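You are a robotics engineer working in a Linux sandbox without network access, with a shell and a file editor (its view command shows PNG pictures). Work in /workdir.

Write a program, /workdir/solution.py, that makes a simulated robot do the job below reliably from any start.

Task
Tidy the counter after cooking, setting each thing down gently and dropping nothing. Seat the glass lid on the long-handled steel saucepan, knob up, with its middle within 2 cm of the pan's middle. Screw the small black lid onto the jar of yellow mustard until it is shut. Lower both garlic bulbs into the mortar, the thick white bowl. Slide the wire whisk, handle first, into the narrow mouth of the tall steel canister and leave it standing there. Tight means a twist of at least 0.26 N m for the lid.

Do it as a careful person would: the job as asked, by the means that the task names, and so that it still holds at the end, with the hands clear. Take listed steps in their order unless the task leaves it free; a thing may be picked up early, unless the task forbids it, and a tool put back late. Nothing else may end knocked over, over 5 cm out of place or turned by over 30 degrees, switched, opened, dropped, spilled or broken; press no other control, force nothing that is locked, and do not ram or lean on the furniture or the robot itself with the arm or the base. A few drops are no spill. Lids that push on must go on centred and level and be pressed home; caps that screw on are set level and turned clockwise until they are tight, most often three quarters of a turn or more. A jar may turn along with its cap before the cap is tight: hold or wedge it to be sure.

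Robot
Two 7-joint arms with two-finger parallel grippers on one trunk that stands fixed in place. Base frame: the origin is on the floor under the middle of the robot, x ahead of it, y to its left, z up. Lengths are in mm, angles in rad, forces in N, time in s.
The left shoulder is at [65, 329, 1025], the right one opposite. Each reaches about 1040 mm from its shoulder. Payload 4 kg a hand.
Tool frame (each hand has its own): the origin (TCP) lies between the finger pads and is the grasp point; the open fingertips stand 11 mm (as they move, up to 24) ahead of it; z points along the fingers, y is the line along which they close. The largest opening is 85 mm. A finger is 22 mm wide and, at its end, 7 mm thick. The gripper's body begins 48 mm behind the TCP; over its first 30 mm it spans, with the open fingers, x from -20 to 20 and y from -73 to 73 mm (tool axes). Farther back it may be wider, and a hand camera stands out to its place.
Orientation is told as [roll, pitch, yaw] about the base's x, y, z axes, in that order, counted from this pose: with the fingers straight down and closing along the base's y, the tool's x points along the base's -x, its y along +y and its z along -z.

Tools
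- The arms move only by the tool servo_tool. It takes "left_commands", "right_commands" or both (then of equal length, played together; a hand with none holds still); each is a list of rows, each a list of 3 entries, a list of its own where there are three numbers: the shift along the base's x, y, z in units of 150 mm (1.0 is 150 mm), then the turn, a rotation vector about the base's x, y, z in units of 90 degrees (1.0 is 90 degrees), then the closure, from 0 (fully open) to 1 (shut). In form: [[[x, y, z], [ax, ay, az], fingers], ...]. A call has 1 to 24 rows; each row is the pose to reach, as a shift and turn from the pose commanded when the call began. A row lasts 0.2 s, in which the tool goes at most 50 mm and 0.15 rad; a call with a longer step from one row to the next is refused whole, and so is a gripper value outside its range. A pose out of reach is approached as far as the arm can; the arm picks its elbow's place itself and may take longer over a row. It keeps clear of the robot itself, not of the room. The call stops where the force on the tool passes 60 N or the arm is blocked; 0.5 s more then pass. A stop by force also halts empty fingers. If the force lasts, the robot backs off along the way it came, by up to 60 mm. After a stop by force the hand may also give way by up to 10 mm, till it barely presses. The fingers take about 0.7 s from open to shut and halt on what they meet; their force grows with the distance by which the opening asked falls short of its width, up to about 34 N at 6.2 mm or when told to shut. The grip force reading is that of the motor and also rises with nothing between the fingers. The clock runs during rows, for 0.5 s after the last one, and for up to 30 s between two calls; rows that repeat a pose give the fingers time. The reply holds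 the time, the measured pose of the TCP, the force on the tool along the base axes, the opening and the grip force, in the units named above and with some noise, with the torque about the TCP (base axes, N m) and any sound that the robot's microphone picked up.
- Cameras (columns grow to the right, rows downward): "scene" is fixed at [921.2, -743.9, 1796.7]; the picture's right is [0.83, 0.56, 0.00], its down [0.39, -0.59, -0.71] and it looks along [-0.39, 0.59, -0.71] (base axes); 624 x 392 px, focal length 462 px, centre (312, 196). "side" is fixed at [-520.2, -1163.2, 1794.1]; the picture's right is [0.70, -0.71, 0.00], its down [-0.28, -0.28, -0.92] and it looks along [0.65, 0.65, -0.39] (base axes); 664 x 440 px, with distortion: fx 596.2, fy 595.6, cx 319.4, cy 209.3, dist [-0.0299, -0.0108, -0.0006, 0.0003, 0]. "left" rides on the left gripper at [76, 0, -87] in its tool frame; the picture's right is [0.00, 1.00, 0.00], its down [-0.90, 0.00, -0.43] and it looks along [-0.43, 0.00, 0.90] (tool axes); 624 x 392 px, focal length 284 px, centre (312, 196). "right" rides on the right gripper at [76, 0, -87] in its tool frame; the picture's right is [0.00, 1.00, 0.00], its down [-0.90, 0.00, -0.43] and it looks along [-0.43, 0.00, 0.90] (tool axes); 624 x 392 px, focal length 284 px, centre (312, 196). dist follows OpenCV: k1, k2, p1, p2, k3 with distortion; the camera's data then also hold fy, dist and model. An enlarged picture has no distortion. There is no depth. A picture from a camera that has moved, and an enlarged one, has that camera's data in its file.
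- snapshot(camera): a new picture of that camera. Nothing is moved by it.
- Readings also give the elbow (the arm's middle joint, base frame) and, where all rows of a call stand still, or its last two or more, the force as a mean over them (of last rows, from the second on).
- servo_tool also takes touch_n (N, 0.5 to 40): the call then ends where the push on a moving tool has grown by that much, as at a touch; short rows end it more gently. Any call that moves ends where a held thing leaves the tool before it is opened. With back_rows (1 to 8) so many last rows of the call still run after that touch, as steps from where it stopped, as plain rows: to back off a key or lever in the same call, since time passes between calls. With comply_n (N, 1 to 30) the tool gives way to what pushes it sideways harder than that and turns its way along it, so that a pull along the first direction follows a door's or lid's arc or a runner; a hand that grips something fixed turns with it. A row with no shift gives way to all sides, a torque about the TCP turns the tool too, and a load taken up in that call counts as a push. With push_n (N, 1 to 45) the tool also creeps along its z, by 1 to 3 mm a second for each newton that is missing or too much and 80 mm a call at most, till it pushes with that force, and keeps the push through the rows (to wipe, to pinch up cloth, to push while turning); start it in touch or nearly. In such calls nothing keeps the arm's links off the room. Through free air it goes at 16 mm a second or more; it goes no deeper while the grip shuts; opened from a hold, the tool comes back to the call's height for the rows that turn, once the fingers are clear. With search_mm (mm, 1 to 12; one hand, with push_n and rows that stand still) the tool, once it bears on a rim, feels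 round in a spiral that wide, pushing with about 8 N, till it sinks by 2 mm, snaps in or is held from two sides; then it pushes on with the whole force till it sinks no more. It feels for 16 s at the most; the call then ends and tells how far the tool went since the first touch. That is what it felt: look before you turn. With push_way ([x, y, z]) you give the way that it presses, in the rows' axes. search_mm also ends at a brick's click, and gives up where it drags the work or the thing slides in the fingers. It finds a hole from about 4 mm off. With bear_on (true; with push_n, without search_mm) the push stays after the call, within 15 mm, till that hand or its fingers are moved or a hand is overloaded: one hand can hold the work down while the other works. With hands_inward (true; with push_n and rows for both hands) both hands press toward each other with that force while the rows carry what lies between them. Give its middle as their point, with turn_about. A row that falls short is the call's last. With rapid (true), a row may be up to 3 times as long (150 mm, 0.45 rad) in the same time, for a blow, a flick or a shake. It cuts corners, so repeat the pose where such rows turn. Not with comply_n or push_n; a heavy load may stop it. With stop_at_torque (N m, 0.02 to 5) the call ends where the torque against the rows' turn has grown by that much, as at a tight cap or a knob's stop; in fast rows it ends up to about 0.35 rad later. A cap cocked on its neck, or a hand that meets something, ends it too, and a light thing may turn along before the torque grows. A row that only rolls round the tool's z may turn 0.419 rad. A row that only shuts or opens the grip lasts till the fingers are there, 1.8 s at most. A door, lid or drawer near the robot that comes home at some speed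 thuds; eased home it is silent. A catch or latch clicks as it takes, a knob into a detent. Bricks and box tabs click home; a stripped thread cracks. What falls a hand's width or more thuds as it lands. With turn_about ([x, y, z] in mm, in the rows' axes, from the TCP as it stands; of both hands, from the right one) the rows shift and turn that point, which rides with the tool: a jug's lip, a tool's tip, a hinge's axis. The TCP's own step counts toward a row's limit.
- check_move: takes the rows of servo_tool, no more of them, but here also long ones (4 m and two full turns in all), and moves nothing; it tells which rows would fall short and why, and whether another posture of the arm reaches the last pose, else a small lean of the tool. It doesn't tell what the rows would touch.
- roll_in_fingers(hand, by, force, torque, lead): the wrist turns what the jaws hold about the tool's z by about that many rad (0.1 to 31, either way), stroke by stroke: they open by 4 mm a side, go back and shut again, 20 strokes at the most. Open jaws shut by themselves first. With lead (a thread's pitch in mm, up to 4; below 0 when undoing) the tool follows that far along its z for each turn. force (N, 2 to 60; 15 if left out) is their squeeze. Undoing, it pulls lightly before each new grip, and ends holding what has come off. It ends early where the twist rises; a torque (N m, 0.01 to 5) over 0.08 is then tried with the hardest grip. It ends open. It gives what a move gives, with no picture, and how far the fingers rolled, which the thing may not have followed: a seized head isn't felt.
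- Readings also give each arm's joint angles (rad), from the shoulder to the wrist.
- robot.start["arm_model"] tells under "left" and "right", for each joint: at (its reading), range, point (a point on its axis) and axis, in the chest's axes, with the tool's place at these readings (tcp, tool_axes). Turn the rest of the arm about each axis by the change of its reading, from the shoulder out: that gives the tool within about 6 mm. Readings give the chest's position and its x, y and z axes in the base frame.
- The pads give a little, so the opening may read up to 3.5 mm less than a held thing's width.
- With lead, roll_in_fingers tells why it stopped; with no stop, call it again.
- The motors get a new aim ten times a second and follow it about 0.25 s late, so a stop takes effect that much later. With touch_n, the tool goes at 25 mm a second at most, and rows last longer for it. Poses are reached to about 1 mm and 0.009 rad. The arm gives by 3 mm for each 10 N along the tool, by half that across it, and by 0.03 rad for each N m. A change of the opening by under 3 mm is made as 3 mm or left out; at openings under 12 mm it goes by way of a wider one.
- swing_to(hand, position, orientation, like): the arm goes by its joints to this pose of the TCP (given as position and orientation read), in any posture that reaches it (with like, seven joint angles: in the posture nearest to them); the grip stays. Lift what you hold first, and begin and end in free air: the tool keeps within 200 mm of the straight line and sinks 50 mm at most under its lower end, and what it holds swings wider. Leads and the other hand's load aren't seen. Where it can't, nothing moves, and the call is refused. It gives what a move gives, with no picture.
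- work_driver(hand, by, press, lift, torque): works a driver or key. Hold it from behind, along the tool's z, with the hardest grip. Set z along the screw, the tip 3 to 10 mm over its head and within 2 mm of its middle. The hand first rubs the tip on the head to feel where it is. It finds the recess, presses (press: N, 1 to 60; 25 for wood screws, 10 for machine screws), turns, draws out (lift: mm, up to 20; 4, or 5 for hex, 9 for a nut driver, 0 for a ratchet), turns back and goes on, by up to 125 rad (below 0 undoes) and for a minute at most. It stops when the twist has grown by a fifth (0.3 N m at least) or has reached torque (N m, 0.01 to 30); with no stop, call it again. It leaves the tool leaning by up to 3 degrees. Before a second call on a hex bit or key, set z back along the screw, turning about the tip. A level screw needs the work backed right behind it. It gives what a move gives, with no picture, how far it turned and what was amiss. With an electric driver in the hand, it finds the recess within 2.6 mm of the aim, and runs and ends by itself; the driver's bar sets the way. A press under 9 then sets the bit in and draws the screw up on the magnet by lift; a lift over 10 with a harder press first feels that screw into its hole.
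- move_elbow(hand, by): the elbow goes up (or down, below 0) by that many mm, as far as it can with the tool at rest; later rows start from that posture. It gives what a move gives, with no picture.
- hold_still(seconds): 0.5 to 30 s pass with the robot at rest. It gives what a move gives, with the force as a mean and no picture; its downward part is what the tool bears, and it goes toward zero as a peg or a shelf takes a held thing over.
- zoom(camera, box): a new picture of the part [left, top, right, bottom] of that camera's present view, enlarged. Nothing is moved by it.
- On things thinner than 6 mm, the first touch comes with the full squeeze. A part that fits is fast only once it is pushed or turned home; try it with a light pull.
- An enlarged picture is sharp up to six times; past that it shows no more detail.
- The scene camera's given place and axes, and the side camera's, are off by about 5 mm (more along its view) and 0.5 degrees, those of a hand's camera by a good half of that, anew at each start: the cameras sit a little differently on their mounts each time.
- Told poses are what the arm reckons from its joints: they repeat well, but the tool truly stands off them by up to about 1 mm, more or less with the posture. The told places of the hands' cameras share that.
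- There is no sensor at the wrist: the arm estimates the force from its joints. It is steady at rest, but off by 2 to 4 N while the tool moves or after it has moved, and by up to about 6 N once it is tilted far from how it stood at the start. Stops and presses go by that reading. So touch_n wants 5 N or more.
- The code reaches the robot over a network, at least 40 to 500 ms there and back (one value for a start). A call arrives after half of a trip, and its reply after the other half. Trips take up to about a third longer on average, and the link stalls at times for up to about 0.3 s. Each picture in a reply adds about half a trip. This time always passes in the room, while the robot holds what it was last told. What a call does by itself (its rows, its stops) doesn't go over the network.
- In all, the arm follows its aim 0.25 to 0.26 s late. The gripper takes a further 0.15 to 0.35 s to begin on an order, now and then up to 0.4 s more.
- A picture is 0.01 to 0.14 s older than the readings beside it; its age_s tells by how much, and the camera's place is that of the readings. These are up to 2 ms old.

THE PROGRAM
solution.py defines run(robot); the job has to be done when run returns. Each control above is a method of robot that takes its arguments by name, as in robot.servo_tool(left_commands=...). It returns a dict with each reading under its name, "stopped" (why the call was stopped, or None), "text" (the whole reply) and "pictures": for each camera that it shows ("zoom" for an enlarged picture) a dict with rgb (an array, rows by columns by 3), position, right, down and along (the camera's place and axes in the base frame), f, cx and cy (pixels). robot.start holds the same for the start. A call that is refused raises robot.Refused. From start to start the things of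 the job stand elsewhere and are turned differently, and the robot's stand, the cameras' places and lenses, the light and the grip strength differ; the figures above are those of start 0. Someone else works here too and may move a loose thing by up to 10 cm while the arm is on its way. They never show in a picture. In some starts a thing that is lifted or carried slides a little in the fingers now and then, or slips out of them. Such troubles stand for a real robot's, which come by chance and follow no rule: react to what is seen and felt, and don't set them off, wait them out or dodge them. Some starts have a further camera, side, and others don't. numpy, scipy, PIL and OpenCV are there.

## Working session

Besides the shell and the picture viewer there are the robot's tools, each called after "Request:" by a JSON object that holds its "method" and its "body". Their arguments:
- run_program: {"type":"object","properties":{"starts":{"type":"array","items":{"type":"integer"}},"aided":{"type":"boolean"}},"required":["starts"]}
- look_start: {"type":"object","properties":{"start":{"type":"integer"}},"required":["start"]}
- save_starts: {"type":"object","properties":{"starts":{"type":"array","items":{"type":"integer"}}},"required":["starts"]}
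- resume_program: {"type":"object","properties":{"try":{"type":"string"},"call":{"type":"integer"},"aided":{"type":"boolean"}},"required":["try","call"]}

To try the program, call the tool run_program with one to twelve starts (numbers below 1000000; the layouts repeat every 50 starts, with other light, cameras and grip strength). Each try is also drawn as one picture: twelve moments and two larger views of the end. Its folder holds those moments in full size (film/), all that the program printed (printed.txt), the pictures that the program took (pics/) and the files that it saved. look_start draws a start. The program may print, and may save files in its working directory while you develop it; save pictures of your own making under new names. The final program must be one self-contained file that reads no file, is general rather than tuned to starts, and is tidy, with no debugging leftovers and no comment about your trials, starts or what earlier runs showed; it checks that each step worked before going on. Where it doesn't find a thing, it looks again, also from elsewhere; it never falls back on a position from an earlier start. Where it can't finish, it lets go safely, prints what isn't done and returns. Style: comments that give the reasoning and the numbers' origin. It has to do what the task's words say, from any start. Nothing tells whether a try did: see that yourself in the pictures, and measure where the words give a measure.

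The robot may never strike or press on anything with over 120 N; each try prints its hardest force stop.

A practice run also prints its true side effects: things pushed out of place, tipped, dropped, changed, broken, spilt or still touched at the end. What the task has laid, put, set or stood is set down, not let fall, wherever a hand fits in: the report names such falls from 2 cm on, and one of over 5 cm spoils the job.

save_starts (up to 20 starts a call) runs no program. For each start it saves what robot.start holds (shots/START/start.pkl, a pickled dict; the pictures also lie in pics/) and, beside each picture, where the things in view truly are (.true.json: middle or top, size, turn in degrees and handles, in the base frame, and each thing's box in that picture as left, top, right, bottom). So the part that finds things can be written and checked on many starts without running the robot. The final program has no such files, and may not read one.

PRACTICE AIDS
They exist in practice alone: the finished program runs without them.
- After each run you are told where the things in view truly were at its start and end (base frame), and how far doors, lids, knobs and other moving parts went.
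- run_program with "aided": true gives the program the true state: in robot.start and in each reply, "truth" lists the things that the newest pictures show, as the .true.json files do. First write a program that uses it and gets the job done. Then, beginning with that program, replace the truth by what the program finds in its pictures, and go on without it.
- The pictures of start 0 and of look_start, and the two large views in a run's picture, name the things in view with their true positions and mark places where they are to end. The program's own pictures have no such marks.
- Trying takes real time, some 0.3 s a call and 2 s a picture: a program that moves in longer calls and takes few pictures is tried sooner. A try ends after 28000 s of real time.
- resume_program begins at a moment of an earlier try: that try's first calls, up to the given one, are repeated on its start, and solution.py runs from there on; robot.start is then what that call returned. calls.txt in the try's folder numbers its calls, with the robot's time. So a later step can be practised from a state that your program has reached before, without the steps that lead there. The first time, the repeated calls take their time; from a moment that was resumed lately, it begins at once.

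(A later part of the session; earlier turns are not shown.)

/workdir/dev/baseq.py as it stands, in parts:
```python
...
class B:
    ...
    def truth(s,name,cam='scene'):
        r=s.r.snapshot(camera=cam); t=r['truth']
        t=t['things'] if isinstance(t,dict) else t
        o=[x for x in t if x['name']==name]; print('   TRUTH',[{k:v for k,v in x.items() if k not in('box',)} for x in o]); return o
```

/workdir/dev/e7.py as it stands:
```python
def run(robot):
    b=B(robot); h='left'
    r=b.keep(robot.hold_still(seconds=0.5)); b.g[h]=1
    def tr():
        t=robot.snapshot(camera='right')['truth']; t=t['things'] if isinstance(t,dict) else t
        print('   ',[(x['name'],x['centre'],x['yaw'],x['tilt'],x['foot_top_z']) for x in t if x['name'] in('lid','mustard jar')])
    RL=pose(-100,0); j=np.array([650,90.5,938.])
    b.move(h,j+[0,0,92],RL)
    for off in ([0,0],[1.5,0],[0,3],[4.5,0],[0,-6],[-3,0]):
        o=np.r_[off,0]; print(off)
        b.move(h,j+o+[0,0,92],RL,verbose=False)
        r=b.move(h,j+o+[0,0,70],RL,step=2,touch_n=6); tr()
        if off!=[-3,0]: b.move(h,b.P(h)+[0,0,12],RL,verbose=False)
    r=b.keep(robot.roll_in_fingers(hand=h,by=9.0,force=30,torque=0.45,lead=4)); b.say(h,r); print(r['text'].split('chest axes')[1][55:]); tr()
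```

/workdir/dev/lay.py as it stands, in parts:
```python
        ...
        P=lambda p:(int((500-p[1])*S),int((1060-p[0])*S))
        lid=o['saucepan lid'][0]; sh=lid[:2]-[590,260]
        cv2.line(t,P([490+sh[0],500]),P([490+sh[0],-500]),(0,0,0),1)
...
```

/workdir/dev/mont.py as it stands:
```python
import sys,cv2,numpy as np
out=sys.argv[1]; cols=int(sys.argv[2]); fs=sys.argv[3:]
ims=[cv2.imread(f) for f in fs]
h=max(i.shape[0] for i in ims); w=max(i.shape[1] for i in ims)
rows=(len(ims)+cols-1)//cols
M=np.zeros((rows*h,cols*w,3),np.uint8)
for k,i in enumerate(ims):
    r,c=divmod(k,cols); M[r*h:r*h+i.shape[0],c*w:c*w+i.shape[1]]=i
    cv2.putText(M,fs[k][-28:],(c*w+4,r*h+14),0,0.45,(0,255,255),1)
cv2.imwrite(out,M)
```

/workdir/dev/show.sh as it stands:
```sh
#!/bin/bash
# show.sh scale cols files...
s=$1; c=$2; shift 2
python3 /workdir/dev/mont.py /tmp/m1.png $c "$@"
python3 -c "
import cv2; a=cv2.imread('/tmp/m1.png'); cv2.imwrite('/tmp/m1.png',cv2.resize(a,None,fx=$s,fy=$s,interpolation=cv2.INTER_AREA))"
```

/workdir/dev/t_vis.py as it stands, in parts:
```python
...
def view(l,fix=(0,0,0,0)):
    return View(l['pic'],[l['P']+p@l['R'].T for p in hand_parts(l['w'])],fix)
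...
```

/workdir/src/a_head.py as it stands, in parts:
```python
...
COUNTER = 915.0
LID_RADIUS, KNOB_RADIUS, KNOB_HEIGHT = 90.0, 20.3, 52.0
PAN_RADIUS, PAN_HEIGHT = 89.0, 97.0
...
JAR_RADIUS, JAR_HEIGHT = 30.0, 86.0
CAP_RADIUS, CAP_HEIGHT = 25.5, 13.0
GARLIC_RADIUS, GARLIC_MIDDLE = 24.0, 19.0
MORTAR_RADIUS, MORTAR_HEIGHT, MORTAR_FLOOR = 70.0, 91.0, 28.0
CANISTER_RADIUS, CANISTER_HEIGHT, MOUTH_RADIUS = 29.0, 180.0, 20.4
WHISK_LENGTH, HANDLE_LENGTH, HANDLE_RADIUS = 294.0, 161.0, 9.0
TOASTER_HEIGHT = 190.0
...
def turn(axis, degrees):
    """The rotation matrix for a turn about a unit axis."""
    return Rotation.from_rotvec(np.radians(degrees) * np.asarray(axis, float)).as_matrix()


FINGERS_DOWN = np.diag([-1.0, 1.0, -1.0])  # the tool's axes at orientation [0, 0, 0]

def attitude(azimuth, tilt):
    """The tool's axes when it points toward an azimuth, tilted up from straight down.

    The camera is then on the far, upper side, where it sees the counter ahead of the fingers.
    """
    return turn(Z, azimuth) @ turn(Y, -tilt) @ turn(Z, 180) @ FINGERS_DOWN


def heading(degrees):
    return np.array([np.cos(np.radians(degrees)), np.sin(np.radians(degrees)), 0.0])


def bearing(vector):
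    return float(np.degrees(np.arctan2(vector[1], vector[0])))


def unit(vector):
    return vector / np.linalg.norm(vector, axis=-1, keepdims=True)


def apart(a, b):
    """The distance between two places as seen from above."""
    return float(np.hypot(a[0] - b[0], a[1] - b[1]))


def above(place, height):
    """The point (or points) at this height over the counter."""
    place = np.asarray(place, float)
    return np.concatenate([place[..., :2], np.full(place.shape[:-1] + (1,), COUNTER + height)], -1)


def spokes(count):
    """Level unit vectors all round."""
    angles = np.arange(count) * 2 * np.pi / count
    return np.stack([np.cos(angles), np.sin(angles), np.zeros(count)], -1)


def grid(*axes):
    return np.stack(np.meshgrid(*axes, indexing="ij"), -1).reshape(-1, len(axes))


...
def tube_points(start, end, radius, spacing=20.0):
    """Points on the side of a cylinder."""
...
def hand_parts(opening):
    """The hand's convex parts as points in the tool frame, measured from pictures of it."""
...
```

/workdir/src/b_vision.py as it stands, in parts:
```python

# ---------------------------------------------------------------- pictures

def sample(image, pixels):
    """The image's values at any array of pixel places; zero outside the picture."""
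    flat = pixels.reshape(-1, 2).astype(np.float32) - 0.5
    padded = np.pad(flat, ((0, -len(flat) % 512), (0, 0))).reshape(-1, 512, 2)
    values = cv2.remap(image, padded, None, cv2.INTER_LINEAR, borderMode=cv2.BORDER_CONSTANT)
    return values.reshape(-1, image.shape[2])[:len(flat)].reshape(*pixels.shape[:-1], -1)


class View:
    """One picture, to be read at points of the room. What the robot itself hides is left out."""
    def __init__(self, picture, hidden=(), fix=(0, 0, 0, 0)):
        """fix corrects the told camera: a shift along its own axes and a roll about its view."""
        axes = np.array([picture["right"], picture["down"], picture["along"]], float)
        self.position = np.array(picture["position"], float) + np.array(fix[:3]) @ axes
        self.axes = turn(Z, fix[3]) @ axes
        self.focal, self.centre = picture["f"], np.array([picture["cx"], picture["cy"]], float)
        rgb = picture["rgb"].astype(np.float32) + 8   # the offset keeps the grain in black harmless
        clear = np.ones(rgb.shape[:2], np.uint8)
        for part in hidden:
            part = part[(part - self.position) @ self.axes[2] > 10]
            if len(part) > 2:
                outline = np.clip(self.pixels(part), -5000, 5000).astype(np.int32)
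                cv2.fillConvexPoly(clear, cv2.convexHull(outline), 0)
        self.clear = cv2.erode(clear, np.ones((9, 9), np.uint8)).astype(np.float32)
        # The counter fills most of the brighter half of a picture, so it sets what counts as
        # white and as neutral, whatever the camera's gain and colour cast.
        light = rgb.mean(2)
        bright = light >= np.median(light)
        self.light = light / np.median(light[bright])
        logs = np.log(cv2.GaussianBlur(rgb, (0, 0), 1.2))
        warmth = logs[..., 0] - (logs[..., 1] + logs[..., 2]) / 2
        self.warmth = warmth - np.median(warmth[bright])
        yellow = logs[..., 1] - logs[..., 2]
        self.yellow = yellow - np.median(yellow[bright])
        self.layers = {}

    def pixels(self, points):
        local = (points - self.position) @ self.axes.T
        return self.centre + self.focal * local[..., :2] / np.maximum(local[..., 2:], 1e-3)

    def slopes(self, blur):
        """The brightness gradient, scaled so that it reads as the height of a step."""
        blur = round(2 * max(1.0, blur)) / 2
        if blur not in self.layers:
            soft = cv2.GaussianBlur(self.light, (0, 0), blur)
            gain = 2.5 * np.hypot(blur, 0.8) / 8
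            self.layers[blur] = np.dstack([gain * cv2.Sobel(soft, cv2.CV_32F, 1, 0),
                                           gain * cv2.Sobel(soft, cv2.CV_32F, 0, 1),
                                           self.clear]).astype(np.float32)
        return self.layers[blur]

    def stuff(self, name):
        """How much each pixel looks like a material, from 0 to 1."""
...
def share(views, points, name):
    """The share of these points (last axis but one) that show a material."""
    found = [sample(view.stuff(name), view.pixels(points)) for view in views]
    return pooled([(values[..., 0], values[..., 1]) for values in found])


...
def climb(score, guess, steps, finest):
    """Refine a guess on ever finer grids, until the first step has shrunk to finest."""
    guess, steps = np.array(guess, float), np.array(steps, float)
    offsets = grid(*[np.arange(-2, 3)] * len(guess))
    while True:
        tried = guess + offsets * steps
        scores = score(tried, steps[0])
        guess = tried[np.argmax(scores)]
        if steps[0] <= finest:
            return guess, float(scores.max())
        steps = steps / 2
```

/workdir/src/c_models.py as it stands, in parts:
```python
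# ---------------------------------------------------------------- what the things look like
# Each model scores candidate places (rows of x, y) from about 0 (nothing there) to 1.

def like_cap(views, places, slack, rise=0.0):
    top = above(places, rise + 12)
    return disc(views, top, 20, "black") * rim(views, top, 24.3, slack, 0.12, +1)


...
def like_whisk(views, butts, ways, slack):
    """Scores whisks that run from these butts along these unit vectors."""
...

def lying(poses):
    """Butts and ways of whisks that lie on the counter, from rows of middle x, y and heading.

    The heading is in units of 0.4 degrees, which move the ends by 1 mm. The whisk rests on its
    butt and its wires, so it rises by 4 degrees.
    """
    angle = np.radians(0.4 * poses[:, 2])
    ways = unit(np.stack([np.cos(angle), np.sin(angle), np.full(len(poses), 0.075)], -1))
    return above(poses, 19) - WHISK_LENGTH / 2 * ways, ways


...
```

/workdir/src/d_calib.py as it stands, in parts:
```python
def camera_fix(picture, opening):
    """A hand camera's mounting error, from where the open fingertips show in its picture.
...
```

View /tmp/lay.png

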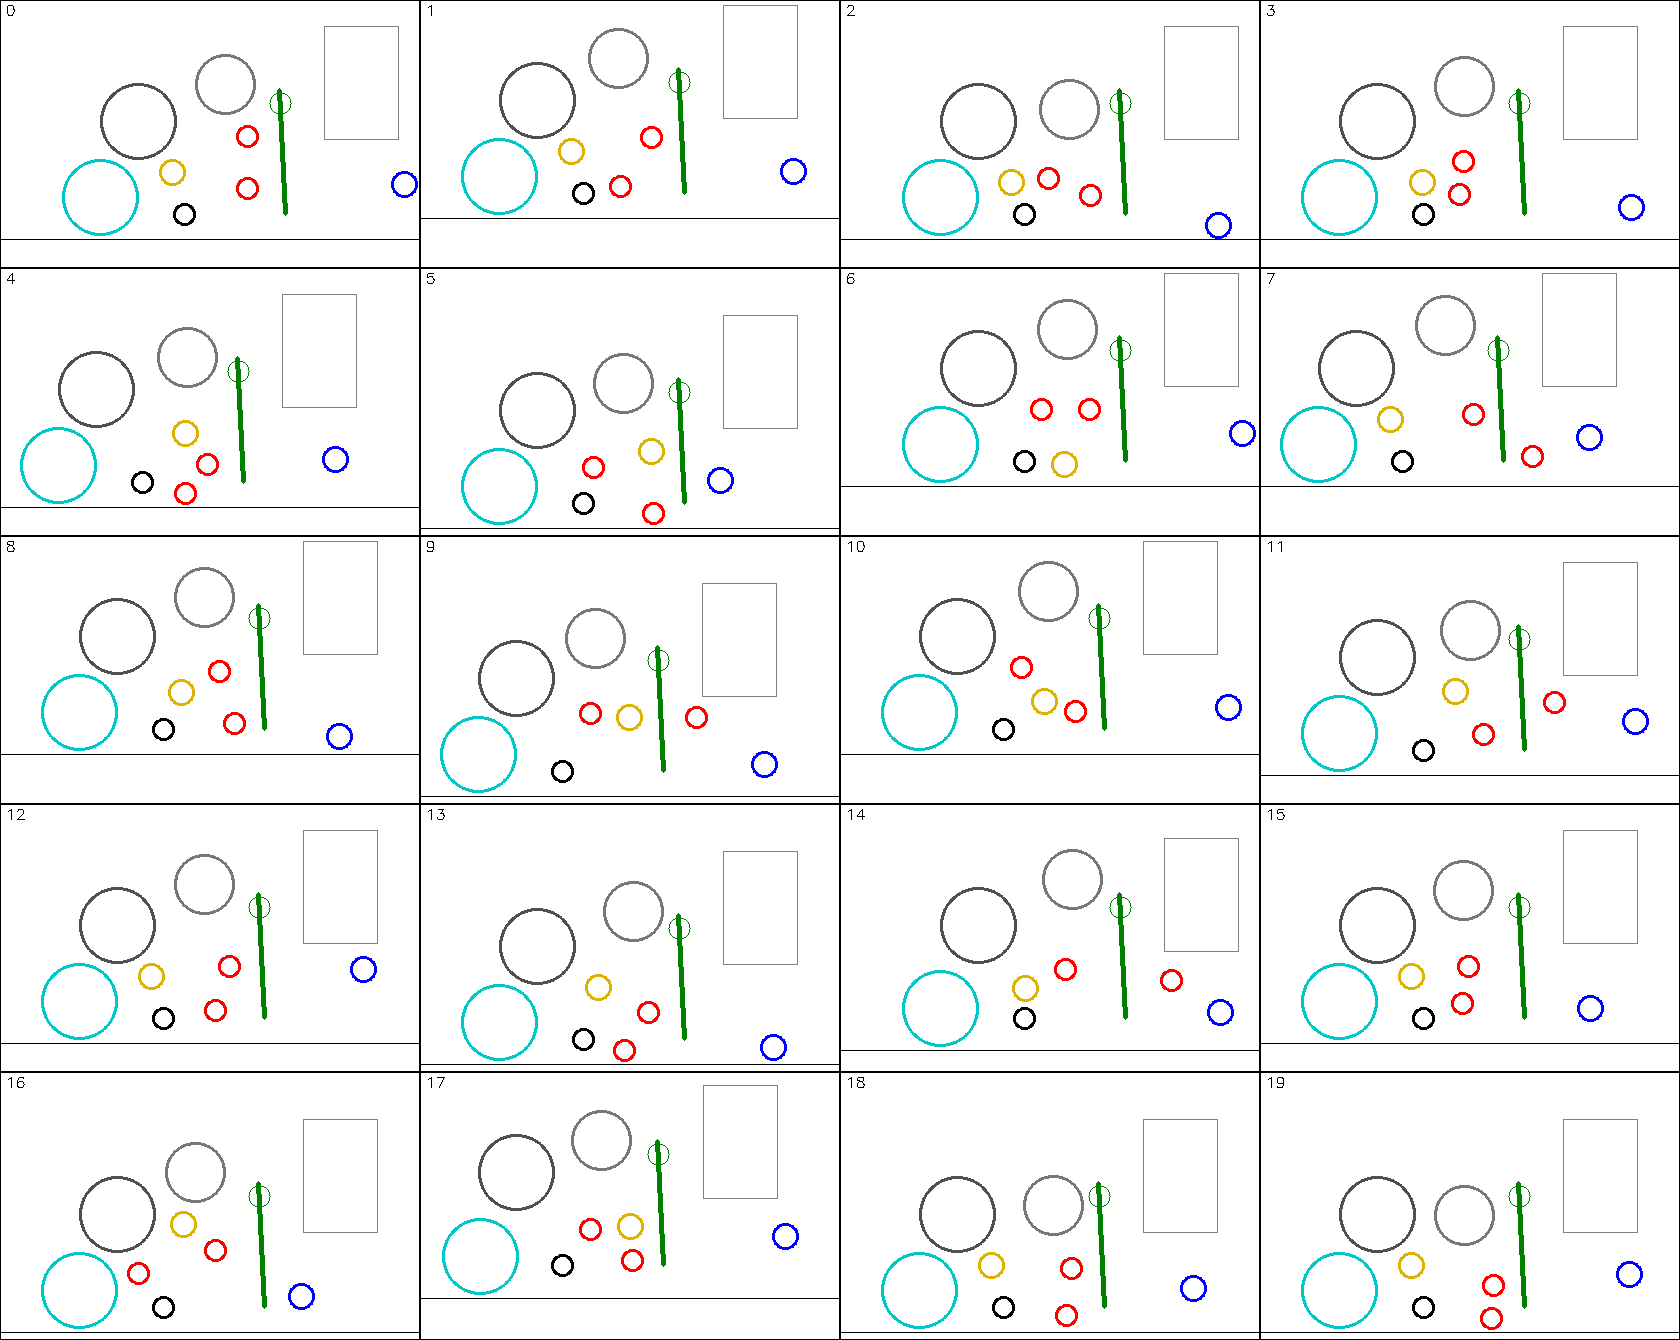

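```bash
cd /workdir; for r in 007 008 009 010 011; do echo $r; ls runs/${r}_start0/pics | grep png | tr '\n' ' '; echo; done; cat runs/008_start0/printed.txt | cut -c1-330 | tail -22; cat runs/010_start0/printed.txt | cut -c1-330 | tail -24
```

```text
007
069_left.png 071_left.png 074_left.png 076_left.png 
008
040_right.png 041_left.png 045_right.png 048_right.png 051_right.png 054_right.png 057_right.png 060_right.png 061_scene.png 
009
000_left.png 000_right.png 000_scene.png 000_side.png 010_right.png 014_right.png 018_right.png 021_right.png 023_right.png 029_right.png 033_right.png 037_right.png 039_right.png 042_right.png 044_right.png 048_right.png 050_right.png 052_right.png 053_scene.png 
010
058_left.png 060_right.png 061_left.png 064_left.png 066_left.png 069_left.png 070_right.png 072_left.png 074_right.png 075_scene.png 
011
055_right.png 060_right.png 065_right.png 070_right.png 074_right.png 079_right.png 082_right.png 
left t 64.7 want [ 650.   90. 1030.] at [649.8, 90.6, 1030.8] o [0.002, 0.0, 2.178] F [-1.2, -0.6, 1.2] T [-0.14, -0.2, -0.05] w 50.8 33.6 q [0.349, 0.894, -0.14, 0.52, 0.11, 1.733, 0.543] el [369.1, 223.1, 1289.0]   []
    [('mustard jar', [650.0, 91.0, 958.0], -89.0, 0, [915.0, 1001.0]), ('lid', [650.0, 90.0, 1015.0], -120.0, 0, [1008.0, 1021.0])] []
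left t 67.2 want [ 650.   90. 1008.] at [649.9, 90.4, 1017.2] o [0.002, -0.007, 2.18] F [-1.1, -1.5, -2.4] T [0.09, -0.05, -0.17] w 50.8 34.3 q [0.349, 0.894, -0.138, 0.564, 0.112, 1.695, 0.539] el [370.0, 223.0, 1288.9] STOP stopped in row 8 (left hand): the force on the tool changed by as much as was asked; the commanded pose 
    [('mustard jar', [650.0, 90.0, 958.0], -89.0, 0, [915.0, 1001.0]), ('lid', [650.0, 90.0, 1003.0], -120.0, 0, [997.0, 1010.0])] []
left t 114.3 want None at [649.9, 89.6, 1016.0] o [0.003, 0.002, 0.758] F [-0.2, -1.6, 1.4] T [0.12, -0.08, -0.17] w 75.2 0.1 q [0.297, 0.909, -0.346, 0.565, 0.274, 1.698, 1.904] el [377.8, 239.1, 1284.9] STOP the twist at the wrist rose to the torque asked for []
ingers rolled: 5.48
strokes: 6
stopped: the twist at the wrist rose to the torque asked for
['left_mean force', 'right_mean force', 'fingers rolled', 'strokes']
    [('mustard jar', [650.0, 90.0, 958.0], -90.0, 0, [915.0, 1001.0]), ('lid', [650.0, 90.0, 998.0], -84.0, 0, [991.0, 1005.0])] []
left t 127.1 want None at [649.7, 89.7, 1016.2] o [0.009, 0.007, 0.696] F [-0.6, 0.8, 1.3] T [-0.24, -0.05, -0.09] w 74.0 0.1 q [0.297, 0.918, -0.354, 0.546, 0.279, 1.714, 1.965] el [380.2, 238.1, 1282.1] STOP the twist at the wrist rose to the torque asked for []
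ingers rolled: 0.017
strokes: 2
stopped: the twist at the wrist rose to the torque asked for
['left_mean force', 'right_mean force', 'fingers rolled', 'strokes']
    [('mustard jar', [648.0, 89.0, 958.0], -94.0, 0, [915.0, 1001.0]), ('lid', [648.0, 89.0, 998.0], -88.0, 0, [991.0, 1005.0])] []
left t 140.8 want None at [649.4, 88.9, 1016.4] o [0.016, 0.007, 0.625] F [1.2, -1.2, 1.0] T [-0.01, 0.24, -0.07] w 74.0 0.1 q [0.3, 0.925, -0.36, 0.531, 0.288, 1.73, 2.035] el [380.9, 236.0, 1280.0] STOP the twist at the wrist rose to the torque asked for []
ingers rolled: 0.017
strokes: 2
stopped: the twist at the wrist rose to the torque asked for
['left_mean force', 'right_mean force', 'fingers rolled', 'strokes']
    [('mustard jar', [648.0, 89.0, 958.0], -99.0, 0, [915.0, 1001.0]), ('lid', [648.0, 89.0, 998.0], -93.0, 0, [991.0, 1005.0])] []
right t 78.2 want [ 620. -250. 1330.] at [620.2, -250.6, 1329.9] o [0.002, 0.697, -3.091] F [0.9, -3.0, -1.4] T [0.24, -0.06, 0.31] w 36.0 33.7 q [0.492, 0.197, 0.44, 0.96, -0.058, 1.306, -0.047] el [137.8, -295.2, 1437.0]   []
left t 81.4 want [ 430.  -50. 1250.] at [430.5, -50.3, 1249.4] o [-0.006, 1.222, 2.089] F [-0.3, -0.5, -0.8] T [-0.2, -0.07, -0.19] w 85.2 0.1 q [1.203, -0.145, 0.599, 1.974, -1.257, 0.4, 1.473] el [45.1, 386.0, 1442.0]   []
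right t 85.3 want [ 612.3 -468.4 1335. ] at [611.9, -467.5, 1334.6] o [-2.702, 1.567, 1.136] F [2.8, -8.2, -2.1] T [0.14, -0.43, 1.07] w 36.0 33.9 q [-0.391, 0.421, 0.651, 1.47, -1.789, 1.752, 1.806] el [219.9, -402.9, 1406.9]   []
    [('whisk', [626.0, -454.0, 1269.0], -163.0, 1, [1121.0, 1417.0])]
    [('whisk', [626.0, -453.0, 1269.0], -163.0, 1, [1121.0, 1417.0])]
right t 89.7 want [ 612.3 -468.4 1275. ] at [612.2, -468.6, 1275.6] o [-2.585, 1.569, 1.255] F [3.3, -6.8, -1.3] T [0.06, -0.25, 1.02] w 36.0 33.7 q [-0.401, 0.475, 0.632, 1.59, -1.784, 1.778, 1.974] el [237.0, -412.9, 1396.9]   []
    [('whisk', [626.0, -455.0, 1210.0], -163.0, 1, [1062.0, 1358.0])]
right t 93.0 want [ 612.3 -468.4 1165. ] at [611.9, -468.5, 1164.4] o [-0.625, 1.567, -3.061] F [3.8, -7.1, -1.1] T [-0.02, -0.21, 1.02] w 36.0 33.9 q [-0.466, 0.621, 0.543, 1.742, -1.763, 1.812, 2.274] el [278.0, -447.0, 1365.0]   []
    [('whisk', [625.0, -455.0, 1099.0], -163.0, 1, [951.0, 1247.0])]
right t 96.2 want [ 612.3 -468.4 1120. ] at [612.2, -468.6, 1131.8] o [1.491, 1.571, -0.958] F [4.4, -6.4, -0.8] T [0.22, -0.38, 1.01] w 36.0 33.8 q [-0.518, 0.665, 0.461, 1.778, -1.749, 1.785, 2.374] el [284.2, -464.7, 1354.1] STOP stopped in row 12 (right hand): the force on the tool changed by as much as was asked; the comman
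    [('whisk', [625.0, -456.0, 1066.0], -163.0, 1, [918.0, 1214.0]), ('steel canister', [620.0, -462.0, 1005.0], -55.0, 0, [915.0, 1095.0])]
    [('whisk', [625.0, -456.0, 1066.0], -163.0, 1, [918.0, 1214.0])]
right t 98.3 want None at [612.2, -468.8, 1131.8] o [2.054, 1.571, -0.393] F [4.0, -5.8, -1.9] T [0.29, -0.44, 0.88] w 85.2 0.0 q [-0.518, 0.663, 0.459, 1.78, -1.751, 1.784, 2.377] el [284.2, -464.7, 1354.1]   []
    [('whisk', [623.0, -456.0, 1066.0], -164.0, 0, [919.0, 1214.0]), ('steel canister', [620.0, -462.0, 1005.0], -55.0, 0, [915.0, 1095.0])]
right t 99.8 want [ 558.6 -513.8 1131.8] at [559.2, -513.6, 1131.7] o [1.955, 1.571, -0.494] F [2.9, -6.0, -1.5] T [0.19, -0.4, 0.82] w 85.2 0.0 q [-0.759, 0.648, 0.321, 1.773, -1.595, 1.808, 2.409] el [241.2, -510.0, 1359.2]   []
    [('whisk', [623.0, -456.0, 1066.0], -164.0, 0, [919.0, 1214.0]), ('steel canister', [620.0, -462.0, 1005.0], -55.0, 0, [915.0, 1095.0])]
```

```bash
cd /workdir; dev/show.sh 0.8 3 runs/008_start0/pics/{040_right,041_left,045_right,048_right,051_right,054_right}.png runs/010_start0/pics/{060_right,061_left,069_left}.png
```

```text
(no output)
```

View /tmp/m1.png

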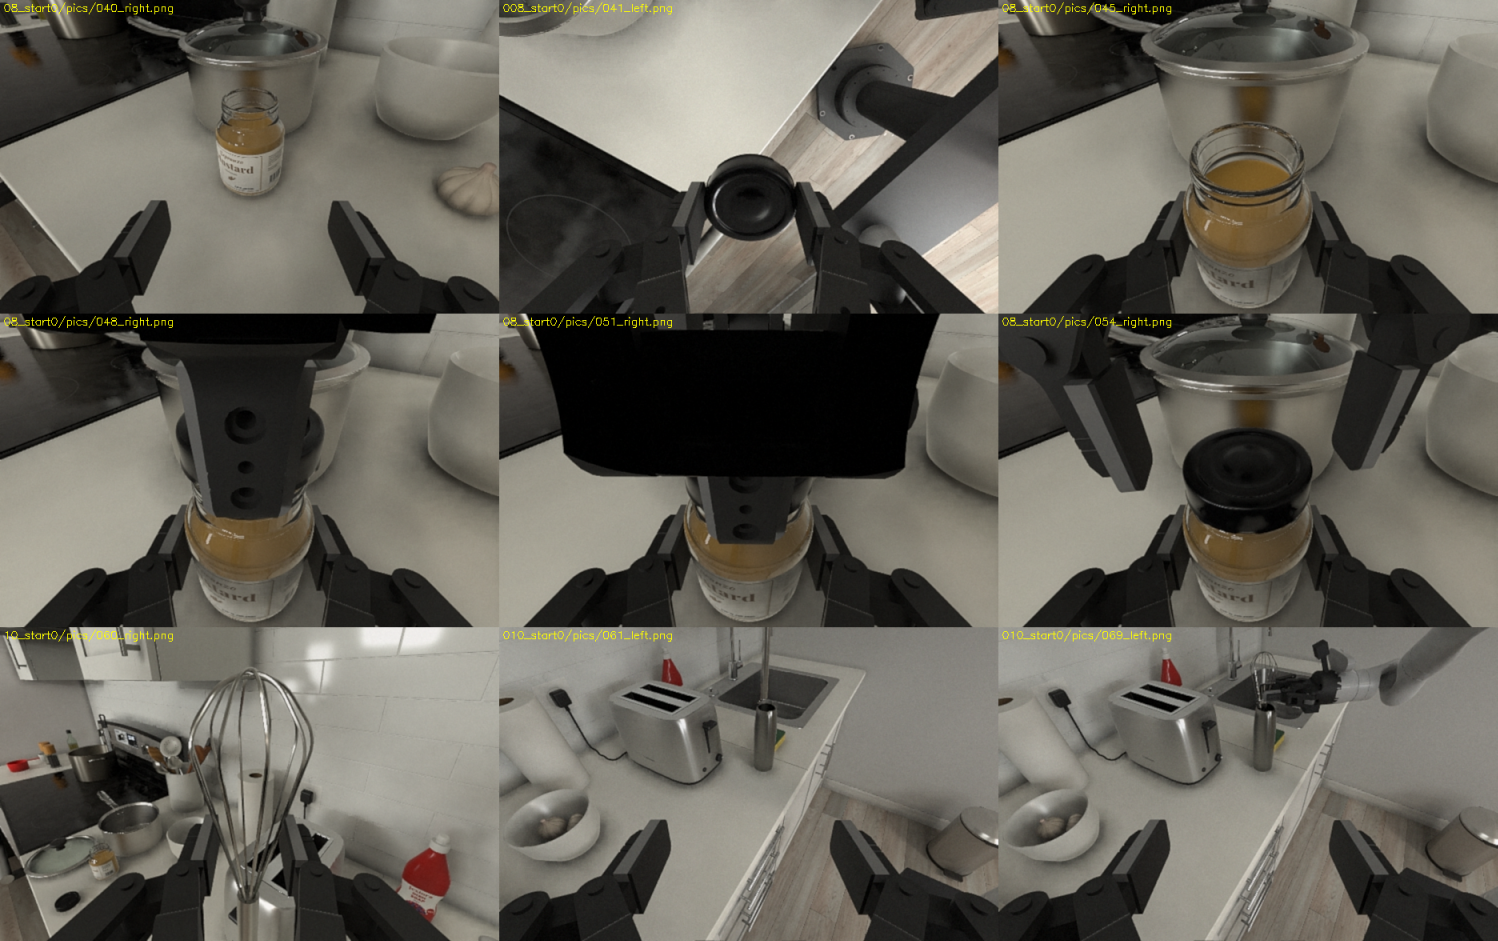

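```bash
cd /workdir; df -h . | tail -1; mkdir -p old; cp -r src old/src_v0; python3 - <<'E'
import re
p='src/a_head.py'; s=open(p).read()
s=s.replace('''def attitude(azimuth, tilt):
    """The tool's axes when it points toward an azimuth, tilted up from straight down.

    The camera is then on the far, upper side, where it sees the counter ahead of the fingers.
    """
    return turn(Z, azimuth) @ turn(Y, -tilt) @ turn(Z, 180) @ FINGERS_DOWN
''','''def attitude(azimuth, tilt, lean=0.0):
    """The tool's axes when it points toward an azimuth, tilted up from straight down.

    The camera is then on the far, upper side, where it sees the counter ahead of the fingers.
    lean rolls the whole sideways, about the level line toward the azimuth.
    """
    return turn(Z, azimuth) @ turn(X, lean) @ turn(Y, -tilt) @ turn(Z, 180) @ FINGERS_DOWN


def pose_at(point, azimuth, tilt, lean=0.0, ahead=0.0):
    """A pose is [x, y, z, azimuth, tilt, lean]; this one has a point so far ahead of the TCP."""
    return backed(np.array([*point, azimuth, tilt, lean], float), ahead)


def shifted(pose, shift):
    return pose + [*shift, 0, 0, 0]


def backed(pose, distance):
    return shifted(pose, -distance * attitude(*pose[3:])[:, 2])


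def in_room(points, pose):
    return pose[:3] + points @ attitude(*pose[3:]).T


def in_tool(points, pose):
    return (points - pose[:3]) @ attitude(*pose[3:])
''')
s=s.replace('''    """The point (or points) at this height over the counter."""
    place = np.asarray(place, float)
    return np.concatenate([place[..., :2], np.full(place.shape[:-1] + (1,), COUNTER + height)], -1)
''','''    """The point (or points) this far above a place."""
    return place[..., :3] + height * Z
''')
open(p,'w').write(s)

p='src/b_vision.py'; s=open(p).read()
s=s.replace('''    offsets = grid(*[np.arange(-2, 3)] * len(guess))
''','''    offsets = grid(*[np.arange(-2, 3) if step else [0] for step in steps])
''')
s=s.replace('''    def slopes(self, blur):''','''    def sight(self, points):
        """The share of these points that lie in the picture and are not behind the robot."""
        return float(sample(self.stuff("black"), self.pixels(points))[..., 1].mean())

    def slopes(self, blur):''')
open(p,'w').write(s)

p='src/c_models.py'; s=open(p).read()
s=s.replace(", rise=0.0","").replace("rise + ","")
s=s.replace("# Each model scores candidate places (rows of x, y) from about 0 (nothing there) to 1.",
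"# A place is the middle of a thing's underside. Each model scores rows of candidate places from\n# about 0 (nothing there) to 1; slack is the misfit (mm) that it forgives.")
i=s.index("def lying(poses):")
s=s[:i]+'''def lying(places):
    """Butts and ways of whisks that lie at these places, each with its heading as a fourth number.

    The whisk rests on its butt and its wires, so it rises by 4 degrees.
    """
    angle = np.radians(places[..., 3])
    ways = unit(np.stack([np.cos(angle), np.sin(angle), np.full(angle.shape, 0.075)], -1))
    return above(places, 19) - WHISK_LENGTH / 2 * ways, ways


def like_lying_whisk(views, places, slack):
    return like_whisk(views, *lying(places), max(slack, 2))


def whisk_guesses(views, low, high):
    """Places worth trying for a whisk: with its shade, the handle is a dark bar on the counter."""
    middle, span, guesses = np.add(low, high) / 2, apart(low, high) / 2, []
    for angle in range(-90, 90, 5):
        along, across = heading(angle), heading(angle + 90)
        places = [*middle, COUNTER] + grid(np.arange(-span, span, 36), np.arange(-span, span, 5)) @ [along, across]
        places = places[((places[:, :2] > low) & (places[:, :2] < high)).all(1)]
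        line = above(places, 12)[:, None] + np.linspace(-50, 50, 4)[:, None] * along
        left, centre, right = [share(views, line + offset * across, "light") for offset in (24, 0, -24)]
        darker = np.minimum(left, right) - centre - np.abs(left - right) / 2
        guesses += [[*(bar + shift * heading(way)), way] for bar in places[np.argsort(-darker)[:6]]
                    for way in (angle, angle - np.copysign(180, angle)) for shift in range(30, 110, 10)]
    return np.array(guesses)


def front_edge(views):
    """Where the counter begins (x): the wooden floor shows before it, with the colour of garlic."""
    xs = np.arange(300, 650, 3.0)
    line = grid(xs, np.linspace(-400, 300, 30), [COUNTER]).reshape(len(xs), -1, 3)
    floor = [share(views, line + offset * X, "garlic") for offset in (-18, -8, 8, 18)]
    return float(xs[np.argmax(floor[0] + floor[1] - floor[2] - floor[3])])
'''
open(p,'w').write(s)
E
cat > src/e_arm.py <<'E'


# ---------------------------------------------------------------- the arms

class Trouble(Exception):
    """Something is not as planned: the step has to begin again, with a fresh look."""


def eased(*poses, speed=40.0):
    """Rows (mm each at the most) along a line of poses that start and end softly."""
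    poses = np.array(poses)
    steps = np.diff(poses, axis=0)
    effort = np.maximum(np.linalg.norm(steps[:, :3], axis=1) / speed, np.linalg.norm(steps[:, 3:], axis=1) / 7)
    effort = np.concatenate([[0], np.cumsum(effort + 1e-6)])
    time = np.linspace(0, 1, int(1.5 * effort[-1] + (2 if effort[-1] < 0.02 else 4)))[1:]
    done = (3 * time ** 2 - 2 * time ** 3) * effort[-1]    # peaks at 1.5 times the mean speed
    return list(np.stack([np.interp(done, effort, column) for column in poses.T], -1))


class Arm:
    UPPER, FORE, HAND = 420.8, 314.3, 309.5    # shoulder to elbow to wrist to TCP, from the arm model
    STRETCH = 724.0                            # shoulder to wrist, 11 short of a straight arm

    def __init__(self, robot, readings, name, side):
        self.robot, self.readings, self.name = robot, readings, name
        self.shoulder = np.array([60.0, 330.0 * side, 1025.0])
        self.home = pose_at([430, 420 * side, 1285], 0, 42)    # clear of the other hand's work
        self.closure, self.fix = 0.0, np.zeros(4)
        self.load = np.empty((0, 3))    # the outline of what it carries, in the tool frame
        self.taken_at = None            # the pose at which that was lifted

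    def call(self, control, **arguments):
        try:
            reply = getattr(self.robot, control)(**arguments)
        except self.robot.Refused as refusal:
            raise Trouble(f"{control} was refused: {refusal}") from None
        self.readings.update(reply)
        return reply

    def reading(self, name):
        return np.array(self.readings[f"{self.name}_{name}"], float)

    @property
    def opening(self):
        return float(np.clip(self.reading("gripper_width"), 0, 85))

    @property
    def pose(self):
        axes = Rotation.from_euler("xyz", self.reading("orientation")).as_matrix() @ FINGERS_DOWN
        azimuth, lean, pitch = Rotation.from_matrix(axes @ attitude(0, 0).T).as_euler("ZXY", degrees=True)
        return np.array([*self.reading("position"), azimuth, -pitch, lean])

    def parts(self):
        """The hand and the forearm where they are now, as convex sets of points."""
        pose = self.pose
        forearm = tube_points(backed(pose, self.HAND)[:3], self.reading("elbow"), 46)
        return [in_room(part, pose) for part in hand_parts(self.opening)] + [forearm]

    def reaches(self, pose):
        """Whether a pose can be held with the elbow up and the wrist bent by under 110 (of 117)."""
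        line = backed(pose, self.HAND)[:3] - self.shoulder
        length, line = np.linalg.norm(line), unit(line)
        if not 290 < length < self.STRETCH:
            return False
        bend = np.arccos((length ** 2 + self.FORE ** 2 - self.UPPER ** 2) / (2 * length * self.FORE))
        forearm = np.cos(bend) * line - np.sin(bend) * unit(Z - line[2] * line)
        return forearm @ attitude(*pose[3:])[:, 2] > np.cos(np.radians(110))

    def within_reach(self, pose):
        """The pose, drawn toward the shoulder at the same height if it is too far away."""
        line = backed(pose, self.HAND)[:3] - self.shoulder
        excess = np.hypot(*line[:2]) - np.sqrt(max(self.STRETCH ** 2 - line[2] ** 2, 1))
        return shifted(pose, -max(excess, 0) * unit(line * [1, 1, 0]))

    def play(self, poses, **guard):
        """Send poses as rows, 24 to a call; tells why it stopped, if it did."""
        start = self.pose
        for first in range(0, len(poses), 24):
            back, rows = attitude(*start[3:]).T, []
            for pose in poses[first:first + 24]:
                rotation = Rotation.from_matrix(attitude(*pose[3:]) @ back).as_rotvec()
                rows.append([((pose - start)[:3] / 150).tolist(), (rotation / (np.pi / 2)).tolist(), self.closure])
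            stopped = self.call("servo_tool", **{f"{self.name}_commands": rows}, **guard)["stopped"]
            if stopped:
                return stopped
            start = pose
        return None

    def follow(self, poses):
        stopped = self.play(poses)
        if stopped or np.linalg.norm((self.pose - poses[-1])[:3]) > 10:
            raise Trouble(f"the {self.name} hand did not get there: {stopped or 'out of reach'}")

    def move(self, goal, speed=30.0):
        self.follow(eased(self.pose, goal, speed=speed))

    def creep(self, goal, step=2.0, force=6.0):
        """Go slowly toward a pose; tells whether a touch ended that early."""
        start = self.pose
        rows = np.linspace(start, goal, int(np.linalg.norm((goal - start)[:3]) / step) + 2)[1:]
        stopped = self.play(list(rows), touch_n=force)
        if stopped and "as much as was asked" not in stopped:
            raise Trouble(f"the {self.name} hand was stopped: {stopped}")
        return bool(stopped)

    def feel(self, goal, expected, step=2.0):
        """Creep to a pose, or to a touch that is within the expected distance of it or comes twice.

        The force is only estimated and now and then shows a touch where there is none.
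        Tells how far short of the pose the hand stopped.
        """
        way, before = unit((goal - self.pose)[:3]), np.inf
        for _ in range(5):
            touched = self.creep(goal, step)
            short = float((goal - self.pose)[:3] @ way)
            if not touched or short < expected or abs(short - before) < 2.5:
                break
            before = short
            self.move(shifted(goal, -(short + 4) * way))
        return short if touched else 0.0

    def open_to(self, opening):
        self.closure = float(np.clip(1 - opening / 85, 0, 1))
        self.play([self.pose])

    def swing(self, pose, wrist=1.2):
        """Go by the joints, in free air, to a posture with the elbow up and this bend of the wrist."""
        orientation = Rotation.from_matrix(attitude(*pose[3:]) @ FINGERS_DOWN).as_euler("xyz")
        self.call("swing_to", hand=self.name, position=pose[:3].tolist(), orientation=orientation.tolist(),
                  like=[0, 0, 0, 1.5, 0, wrist, 0])
E
cat > src/f_world.py <<'E'


# ---------------------------------------------------------------- the counter and what is on it

# Seen from near, the things score over 0.75 and look-alikes under 0.58.
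SURE, LIKELY = 0.6, 0.42
NUDGE = 105.0    # how far someone else may have moved a thing


class Thing:
    """A round thing. Its shape is a set of upright tubes round it, as (radius, height, bore)."""

    def __init__(self, name, model, *shape):
        self.name, self.model, self.shape = name, model, list(shape)
        self.place = None     # unknown, or in a hand
        self.score = 0.0      # in the last look
        self.ruled_out = []   # where it seemed to be from afar, but was not

    def posts(self, place):
        """Its tubes as rows of x, y, top, radius, bore."""
        return np.array([[*above(place, height), radius, bore] for radius, height, bore in self.shape])

    def outline(self, place):
        posts = self.posts(place)
        rings = (posts[:, None, :3] + posts[:, 3, None, None] * spokes(16)).reshape(-1, 3)
        return np.concatenate([rings, rings * [1, 1, 0] + place[2] * Z])

    def guesses(self, views, low, high):
        return grid(np.arange(low[0], high[0], 4.0), np.arange(low[1], high[1], 4.0), [COUNTER])

    def refine(self, views, guess):
        """The best fit within some 15 mm of a guess, as (score, place)."""
        steps = [4, 4, 0, 1.6][:len(guess)]
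        place, _ = climb(lambda tried, slack: self.model(views, tried, slack), guess, steps, 0.3)
        return float(self.model(views, place[None], 3.0)[0]), place

    def search(self, views, low, high, count):
        """The best fits within a rectangle, the best first."""
        places, found = self.guesses(views, low, high), []
        scores = np.concatenate([self.model(views, part, 4.0 if part.shape[1] == 3 else 7.0)
                                 for part in np.array_split(places, len(places) // 4000 + 1)])
        for _ in range(count):
            peak = places[np.argmax(scores)]
            scores[np.linalg.norm(places - peak, axis=1) < 30] = -1
            found.append(self.refine(views, peak))
        return sorted(found, key=lambda fit: -fit[0])


class Whisk(Thing):
    def posts(self, place):
        butt, way = lying(place)
        stations = np.linspace(9, WHISK_LENGTH - 22, 14)
        radii = np.interp(stations, [HANDLE_LENGTH, 190, 262], [HANDLE_RADIUS + 2, 12, 28])
        return np.array([[*(butt + station * way + radius * Z), radius, 0] for station, radius in zip(stations, radii)])

    def guesses(self, views, low, high):
        return whisk_guesses(views, np.subtract(low, 40), np.add(high, 40))


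class Toaster(Thing):
    def posts(self, place):
        # 268 by 176, with the lever standing 30 out toward the robot.
        body = [[*(place + corner), 50, 0] for corner in grid(np.linspace(-90, 90, 4), [-43, 43], [TOASTER_HEIGHT])]
        return np.array(body + [[*(place + [-145, 0, 160]), 22, 0]])


def gap(points, posts):
    """The least distance between any of the points and any of the posts; below 0 if one is inside."""
    points = points[points[:, 2] < posts[:, 2].max(initial=0) + 40]
    off_axis = np.hypot(points[:, None, 0] - posts[:, 0], points[:, None, 1] - posts[:, 1])
    beside = np.maximum(off_axis - posts[:, 3], np.where(posts[:, 4] > 0, posts[:, 4] - off_axis, -np.inf))
    over = points[:, None, 2] - posts[:, 2]
    return float(np.where((beside > 0) & (over > 0), np.hypot(beside, over), np.maximum(beside, over)).min(initial=40))


def headroom(points, posts, margin):
    """How far the points are above all posts that come within a margin of them, and the counter."""
    off_axis = np.hypot(points[:, None, 0] - posts[:, 0], points[:, None, 1] - posts[:, 1])
    near = (off_axis < posts[:, 3] + margin) & (off_axis > posts[:, 4] - margin)
    return float((points[:, 2] - np.where(near, posts[:, 2], COUNTER).max(1, initial=COUNTER)).min())


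class Kitchen:
    """The two arms, and where the things were last seen."""

    def __init__(self, robot):
        self.robot, readings = robot, dict(robot.start)
        self.arms = self.left, self.right = Arm(robot, readings, "left", 1), Arm(robot, readings, "right", -1)
        self.lid = Thing("glass lid", like_lid, (LID_RADIUS, 22, 0), (60, 34, 0), (KNOB_RADIUS, 58, 0))
        self.pan = Thing("saucepan", like_pan, (PAN_RADIUS, PAN_HEIGHT, 0))
        self.cap = Thing("black lid", like_cap, (CAP_RADIUS, CAP_HEIGHT, 0))
        self.jar = Thing("jar", like_jar, (JAR_RADIUS, 66, 0), (CAP_RADIUS, JAR_HEIGHT + 6, 0))
        self.bulbs = [Thing("garlic", like_garlic, (GARLIC_RADIUS, 30, 0), (13, 44, 0)) for _ in range(2)]
        self.mortar = Thing("mortar", like_mortar, (MORTAR_RADIUS, MORTAR_HEIGHT, MORTAR_BORE))
        self.whisk = Whisk("whisk", like_lying_whisk)
        self.canister = Thing("canister", like_canister, (CANISTER_RADIUS, CANISTER_HEIGHT, 0))
        self.toaster = Toaster("toaster", like_toaster)
        # The plainest to see come first, since a later one may not overlap them.
        self.things = [self.toaster, self.lid, self.pan, self.canister, self.cap, self.jar, self.mortar,
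                       self.whisk, *self.bulbs]
        self.edge = None     # of the counter, toward the robot
        self.spare = None    # a place that is known to be bare counter: where the glass lid lay

    def posts(self, *without):
        standing = [thing for thing in self.things if thing.place is not None and thing not in without]
        return np.concatenate([thing.posts(thing.place) for thing in standing] + [np.empty((0, 5))])

    def possible(self, thing, place):
        """Whether a thing can be there: on the counter, and not in the place of another."""
        own, others = thing.posts(place), self.posts(thing)
        between = np.hypot(own[:, None, 0] - others[:, 0], own[:, None, 1] - others[:, 1])
        return place[0] > self.edge - 15 and (between > own[:, None, 3] + others[:, 3] - 16).all()

    # ---- looking

    def pictures(self, *arms):
        self.left.call("hold_still", seconds=0.5)    # the arm settles by up to 3 mm after a move
        return [self.left.call("snapshot", camera=arm.name)["pictures"][arm.name] for arm in arms]

    def hidden(self, loads=True):
        return [part for arm in self.arms for part in arm.parts() + [in_room(arm.load, arm.pose)] * loads]

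    def look(self, *arms):
        """Take pictures, and bring the places of all things in them up to date."""
        views = [View(picture, self.hidden(), arm.fix) for arm, picture in zip(arms, self.pictures(*arms))]
        for thing in self.things:
            thing.score = 0.0
            if thing.place is not None:
                self.track(thing, views)
        return views

    def track(self, thing, views):
        top = thing.outline(thing.place)
        # From afar or from the side, heights and distances are too easily mixed up.
        views = [view for view in views if view.sight(top) > 0.3
                 and apart(view.position, thing.place) < min(1.8 * (view.position[2] - COUNTER), 450)]
        if not views:
            return
        score, place = thing.refine(views, thing.place)
        if score < SURE:
            fits = thing.search(views, thing.place[:2] - NUDGE - 15, thing.place[:2] + NUDGE + 15, 3)
            score, place = next((fit for fit in fits if fit[0] > SURE and self.possible(thing, fit[1])), (score, place))
        if score > LIKELY:
            thing.score, thing.place = score, place

    def has_moved(self, thing, *arms, by=4.0):
        """Look at a thing from where the hands are; tells whether it is elsewhere than thought."""
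        before = thing.place
        for _ in range(2):    # it may be blurred or half hidden while someone moves it
            self.look(*arms)
            if thing.score:
                return apart(thing.place, before) > by
        thing.ruled_out.append(before)
        raise Trouble(f"the {thing.name} is not where it seemed to be")

    def survey(self, attempt):
        """Find all things from four places above the counter, other ones at each attempt."""
        x, z, aside = ((500, 1285, 0), (570, 1250, 50), (450, 1250, -50))[attempt % 3]
        shots = {arm: [] for arm in self.arms}
        for arm, stations in ((self.left, ((280, 0), (40, -10))), (self.right, ((-140, 10), (-380, 0)))):
            for y, azimuth in stations:
                self.travel(arm, pose_at([x, y + aside, z], azimuth, 42))
                shots[arm].append((*self.pictures(arm), arm.pose, self.hidden()))
            self.travel(arm, arm.home)
            if not arm.fix.any():
                self.calibrate(arm, shots[arm])
        views = [View(picture, hidden, arm.fix) for arm in self.arms for picture, _, hidden in shots[arm]]
        self.edge = front_edge(views)
        for thing in self.things:
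            thing.place = None
        for thing in self.things:
            fits = thing.search(views, (self.edge - 15, -650), (1050, 520), 6)
            thing.score, thing.place = next(
                (fit for fit in fits if fit[0] > 0.3 and self.possible(thing, fit[1])
                 and (fit[0] > SURE or all(apart(fit[1], place) > 25 for place in thing.ruled_out))), (0.0, None))
        for thing in [thing for thing in self.things if 0 < thing.score < SURE]:
            try:
                self.inspect(thing)
            except Trouble:
                thing.place = None
        self.park()

    def calibrate(self, arm, shots):
        # In the mean of several pictures the background fades and the fingers stay.
        picture, pose, _ = shots[0]
        mean = dict(picture, position=in_tool(np.array(picture["position"]), pose),
                    rgb=np.mean([self.robot.start["pictures"][arm.name]["rgb"]] + [shot[0]["rgb"] for shot in shots], 0))
        for axis in ("right", "down", "along"):
            mean[axis] = np.array(picture[axis]) @ attitude(*pose[3:])
        arm.fix = camera_fix(mean, arm.opening)

    def need(self, *things):
        for thing in things:
            if thing.place is None:
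                raise Trouble(f"the {thing.name} is not to be seen")

    def inspect(self, thing):
        """Have a close look at a thing with the nearer hand, until it is seen at rest."""
        self.need(thing)
        arm = min(self.arms, key=lambda arm: apart(arm.shoulder, thing.place))
        top = thing.outline(thing.place)
        target = np.array([*thing.place[:2], top[:, 2].max()])
        poses = [pose_at(target, bearing(target - arm.shoulder), tilt, ahead=140) for tilt in range(25, 60, 5)]
        poses = [self.lifted(arm, pose, 25) for pose in poses]
        self.travel(arm, arm.within_reach(next((pose for pose in poses if arm.reaches(pose)), poses[-1])))
        for _ in range(6):
            if not self.has_moved(thing, arm, by=6):
                break

    # ---- moving

    def lifted(self, arm, pose, margin):
        """The pose, raised till the hand and its load are 15 above all that is within a margin."""
        body = np.concatenate(hand_parts(arm.opening) + [arm.load])
        return shifted(pose, max(15 - headroom(in_room(body, pose), self.posts(), margin), 0) * Z)

    def travel(self, arm, goal):
        """Go up, over and down to a pose, high enough even if something has been moved meanwhile."""
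        for other in self.arms:
            if other is not arm and not other.closure and apart(other.pose, other.home) > 20:
                self.travel_alone(other, other.home)
        self.travel_alone(arm, goal)

    def travel_alone(self, arm, goal):
        start = arm.pose
        if np.abs(goal - start).max() < 12:
            return arm.move(goal)
        path = np.array([self.lifted(arm, pose, NUDGE) for pose in np.linspace(start, goal, 13)])
        for first in range(len(path)):    # no dips between the high places
            for last in range(first + 2, len(path)):
                span = path[first:last + 1, 2]
                span[:] = np.maximum(span, np.linspace(span[0], span[-1], len(span)))
        path = [arm.within_reach(pose) for pose in path]
        return arm.follow(eased(start, path[0], speed=30) + eased(*path) + eased(path[-1], goal, speed=30))

    def park(self):
        for arm in self.arms:
            if apart(arm.pose, arm.home) > 20:
                self.travel_alone(arm, arm.home)

    def best_grip(self, thing, options, opening):
        """Of (cost, arm, pose), the one with the most room on the way in; 14 mm are enough."""
        hand, posts = np.concatenate(hand_parts(opening)), self.posts(thing)
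        best, choice = -np.inf, None
        for cost, arm, pose in sorted(options, key=lambda option: option[0]):
            if 14 - cost <= best:
                break
            if arm.reaches(pose) and arm.reaches(backed(pose, 100)):
                swept = np.concatenate([in_room(hand, backed(pose, distance)) for distance in (0, 33, 66, 100)])
                room = min(gap(swept, posts), 14)
                if room > 2 and swept[:, 2].min() > COUNTER + 3 and room - cost > best:
                    best, choice = room - cost, (arm, pose)
        if not choice:
            raise Trouble(f"there is no room to grip the {thing.name}")
        return choice

    def grip(self, thing, options, opening, width):
        """Close a hand on a thing. options gives the ways to do that for a place; tells the arm."""
        self.need(thing)
        for _ in range(6):
            arm, pose = self.best_grip(thing, options(thing.place), opening)
            planned = thing.place
            self.travel(arm, backed(pose, 100))
            arm.open_to(opening)
            if self.has_moved(thing, arm, by=10):
                continue
            chosen, pose = self.best_grip(thing, [option for option in options(thing.place)
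                                                  if option[1] is arm and np.abs(option[2] - pose)[3:].max() < 6], opening)
            arm.move(backed(pose, 45))
            planned = thing.place
            if self.has_moved(thing, arm):
                arm.move(backed(pose, 100))
                continue
            pose = shifted(pose, (thing.place - planned)[:3])
            arm.move(backed(pose, 32))
            if arm.feel(pose, 3, step=4) > 4:
                arm.move(backed(pose, 100))
                raise Trouble(f"the hand met something on its way to the {thing.name}")
            arm.open_to(0)
            if abs(arm.opening - width) > 8:
                arm.open_to(opening)
                arm.move(backed(pose, 100))
                raise Trouble(f"the fingers did not close on the {thing.name}")
            return arm
        raise Trouble(f"the {thing.name} does not stay in its place")

    def pick(self, thing, options, opening, width):
        """Grip a thing and lift it clear of the counter; tells the arm and the thing's place in the tool."""
        arm = self.grip(thing, options, opening, width)
        arm.taken_at, arm.load = arm.pose, in_tool(thing.outline(thing.place), arm.pose)
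        foot = in_tool(thing.place[:3], arm.pose)
        thing.place = None
        arm.move(shifted(arm.pose, 20 * Z), speed=10)
        return arm, foot

    def set_down(self, arm, pose):
        """Lower the load from above a pose at which it should just rest; tells how much higher it did."""
        arm.move(shifted(pose, 22 * Z))
        return arm.feel(shifted(pose, -12 * Z), 17) - 12

    def release(self, arm, by=20.0):
        arm.open_to(arm.opening + by)
        arm.load, arm.taken_at = np.empty((0, 3)), None
E
python3 - <<'E'
p='/workdir/src/a_head.py'; s=open(p).read()
s=s.replace("MORTAR_RADIUS, MORTAR_HEIGHT, MORTAR_FLOOR = 70.0, 91.0, 28.0","MORTAR_RADIUS, MORTAR_BORE, MORTAR_HEIGHT, MORTAR_FLOOR = 70.0, 61.0, 91.0, 30.0")
open(p,'w').write(s)
E
```

```text
/dev/vda        252G  1.9G   80G   3% /
```

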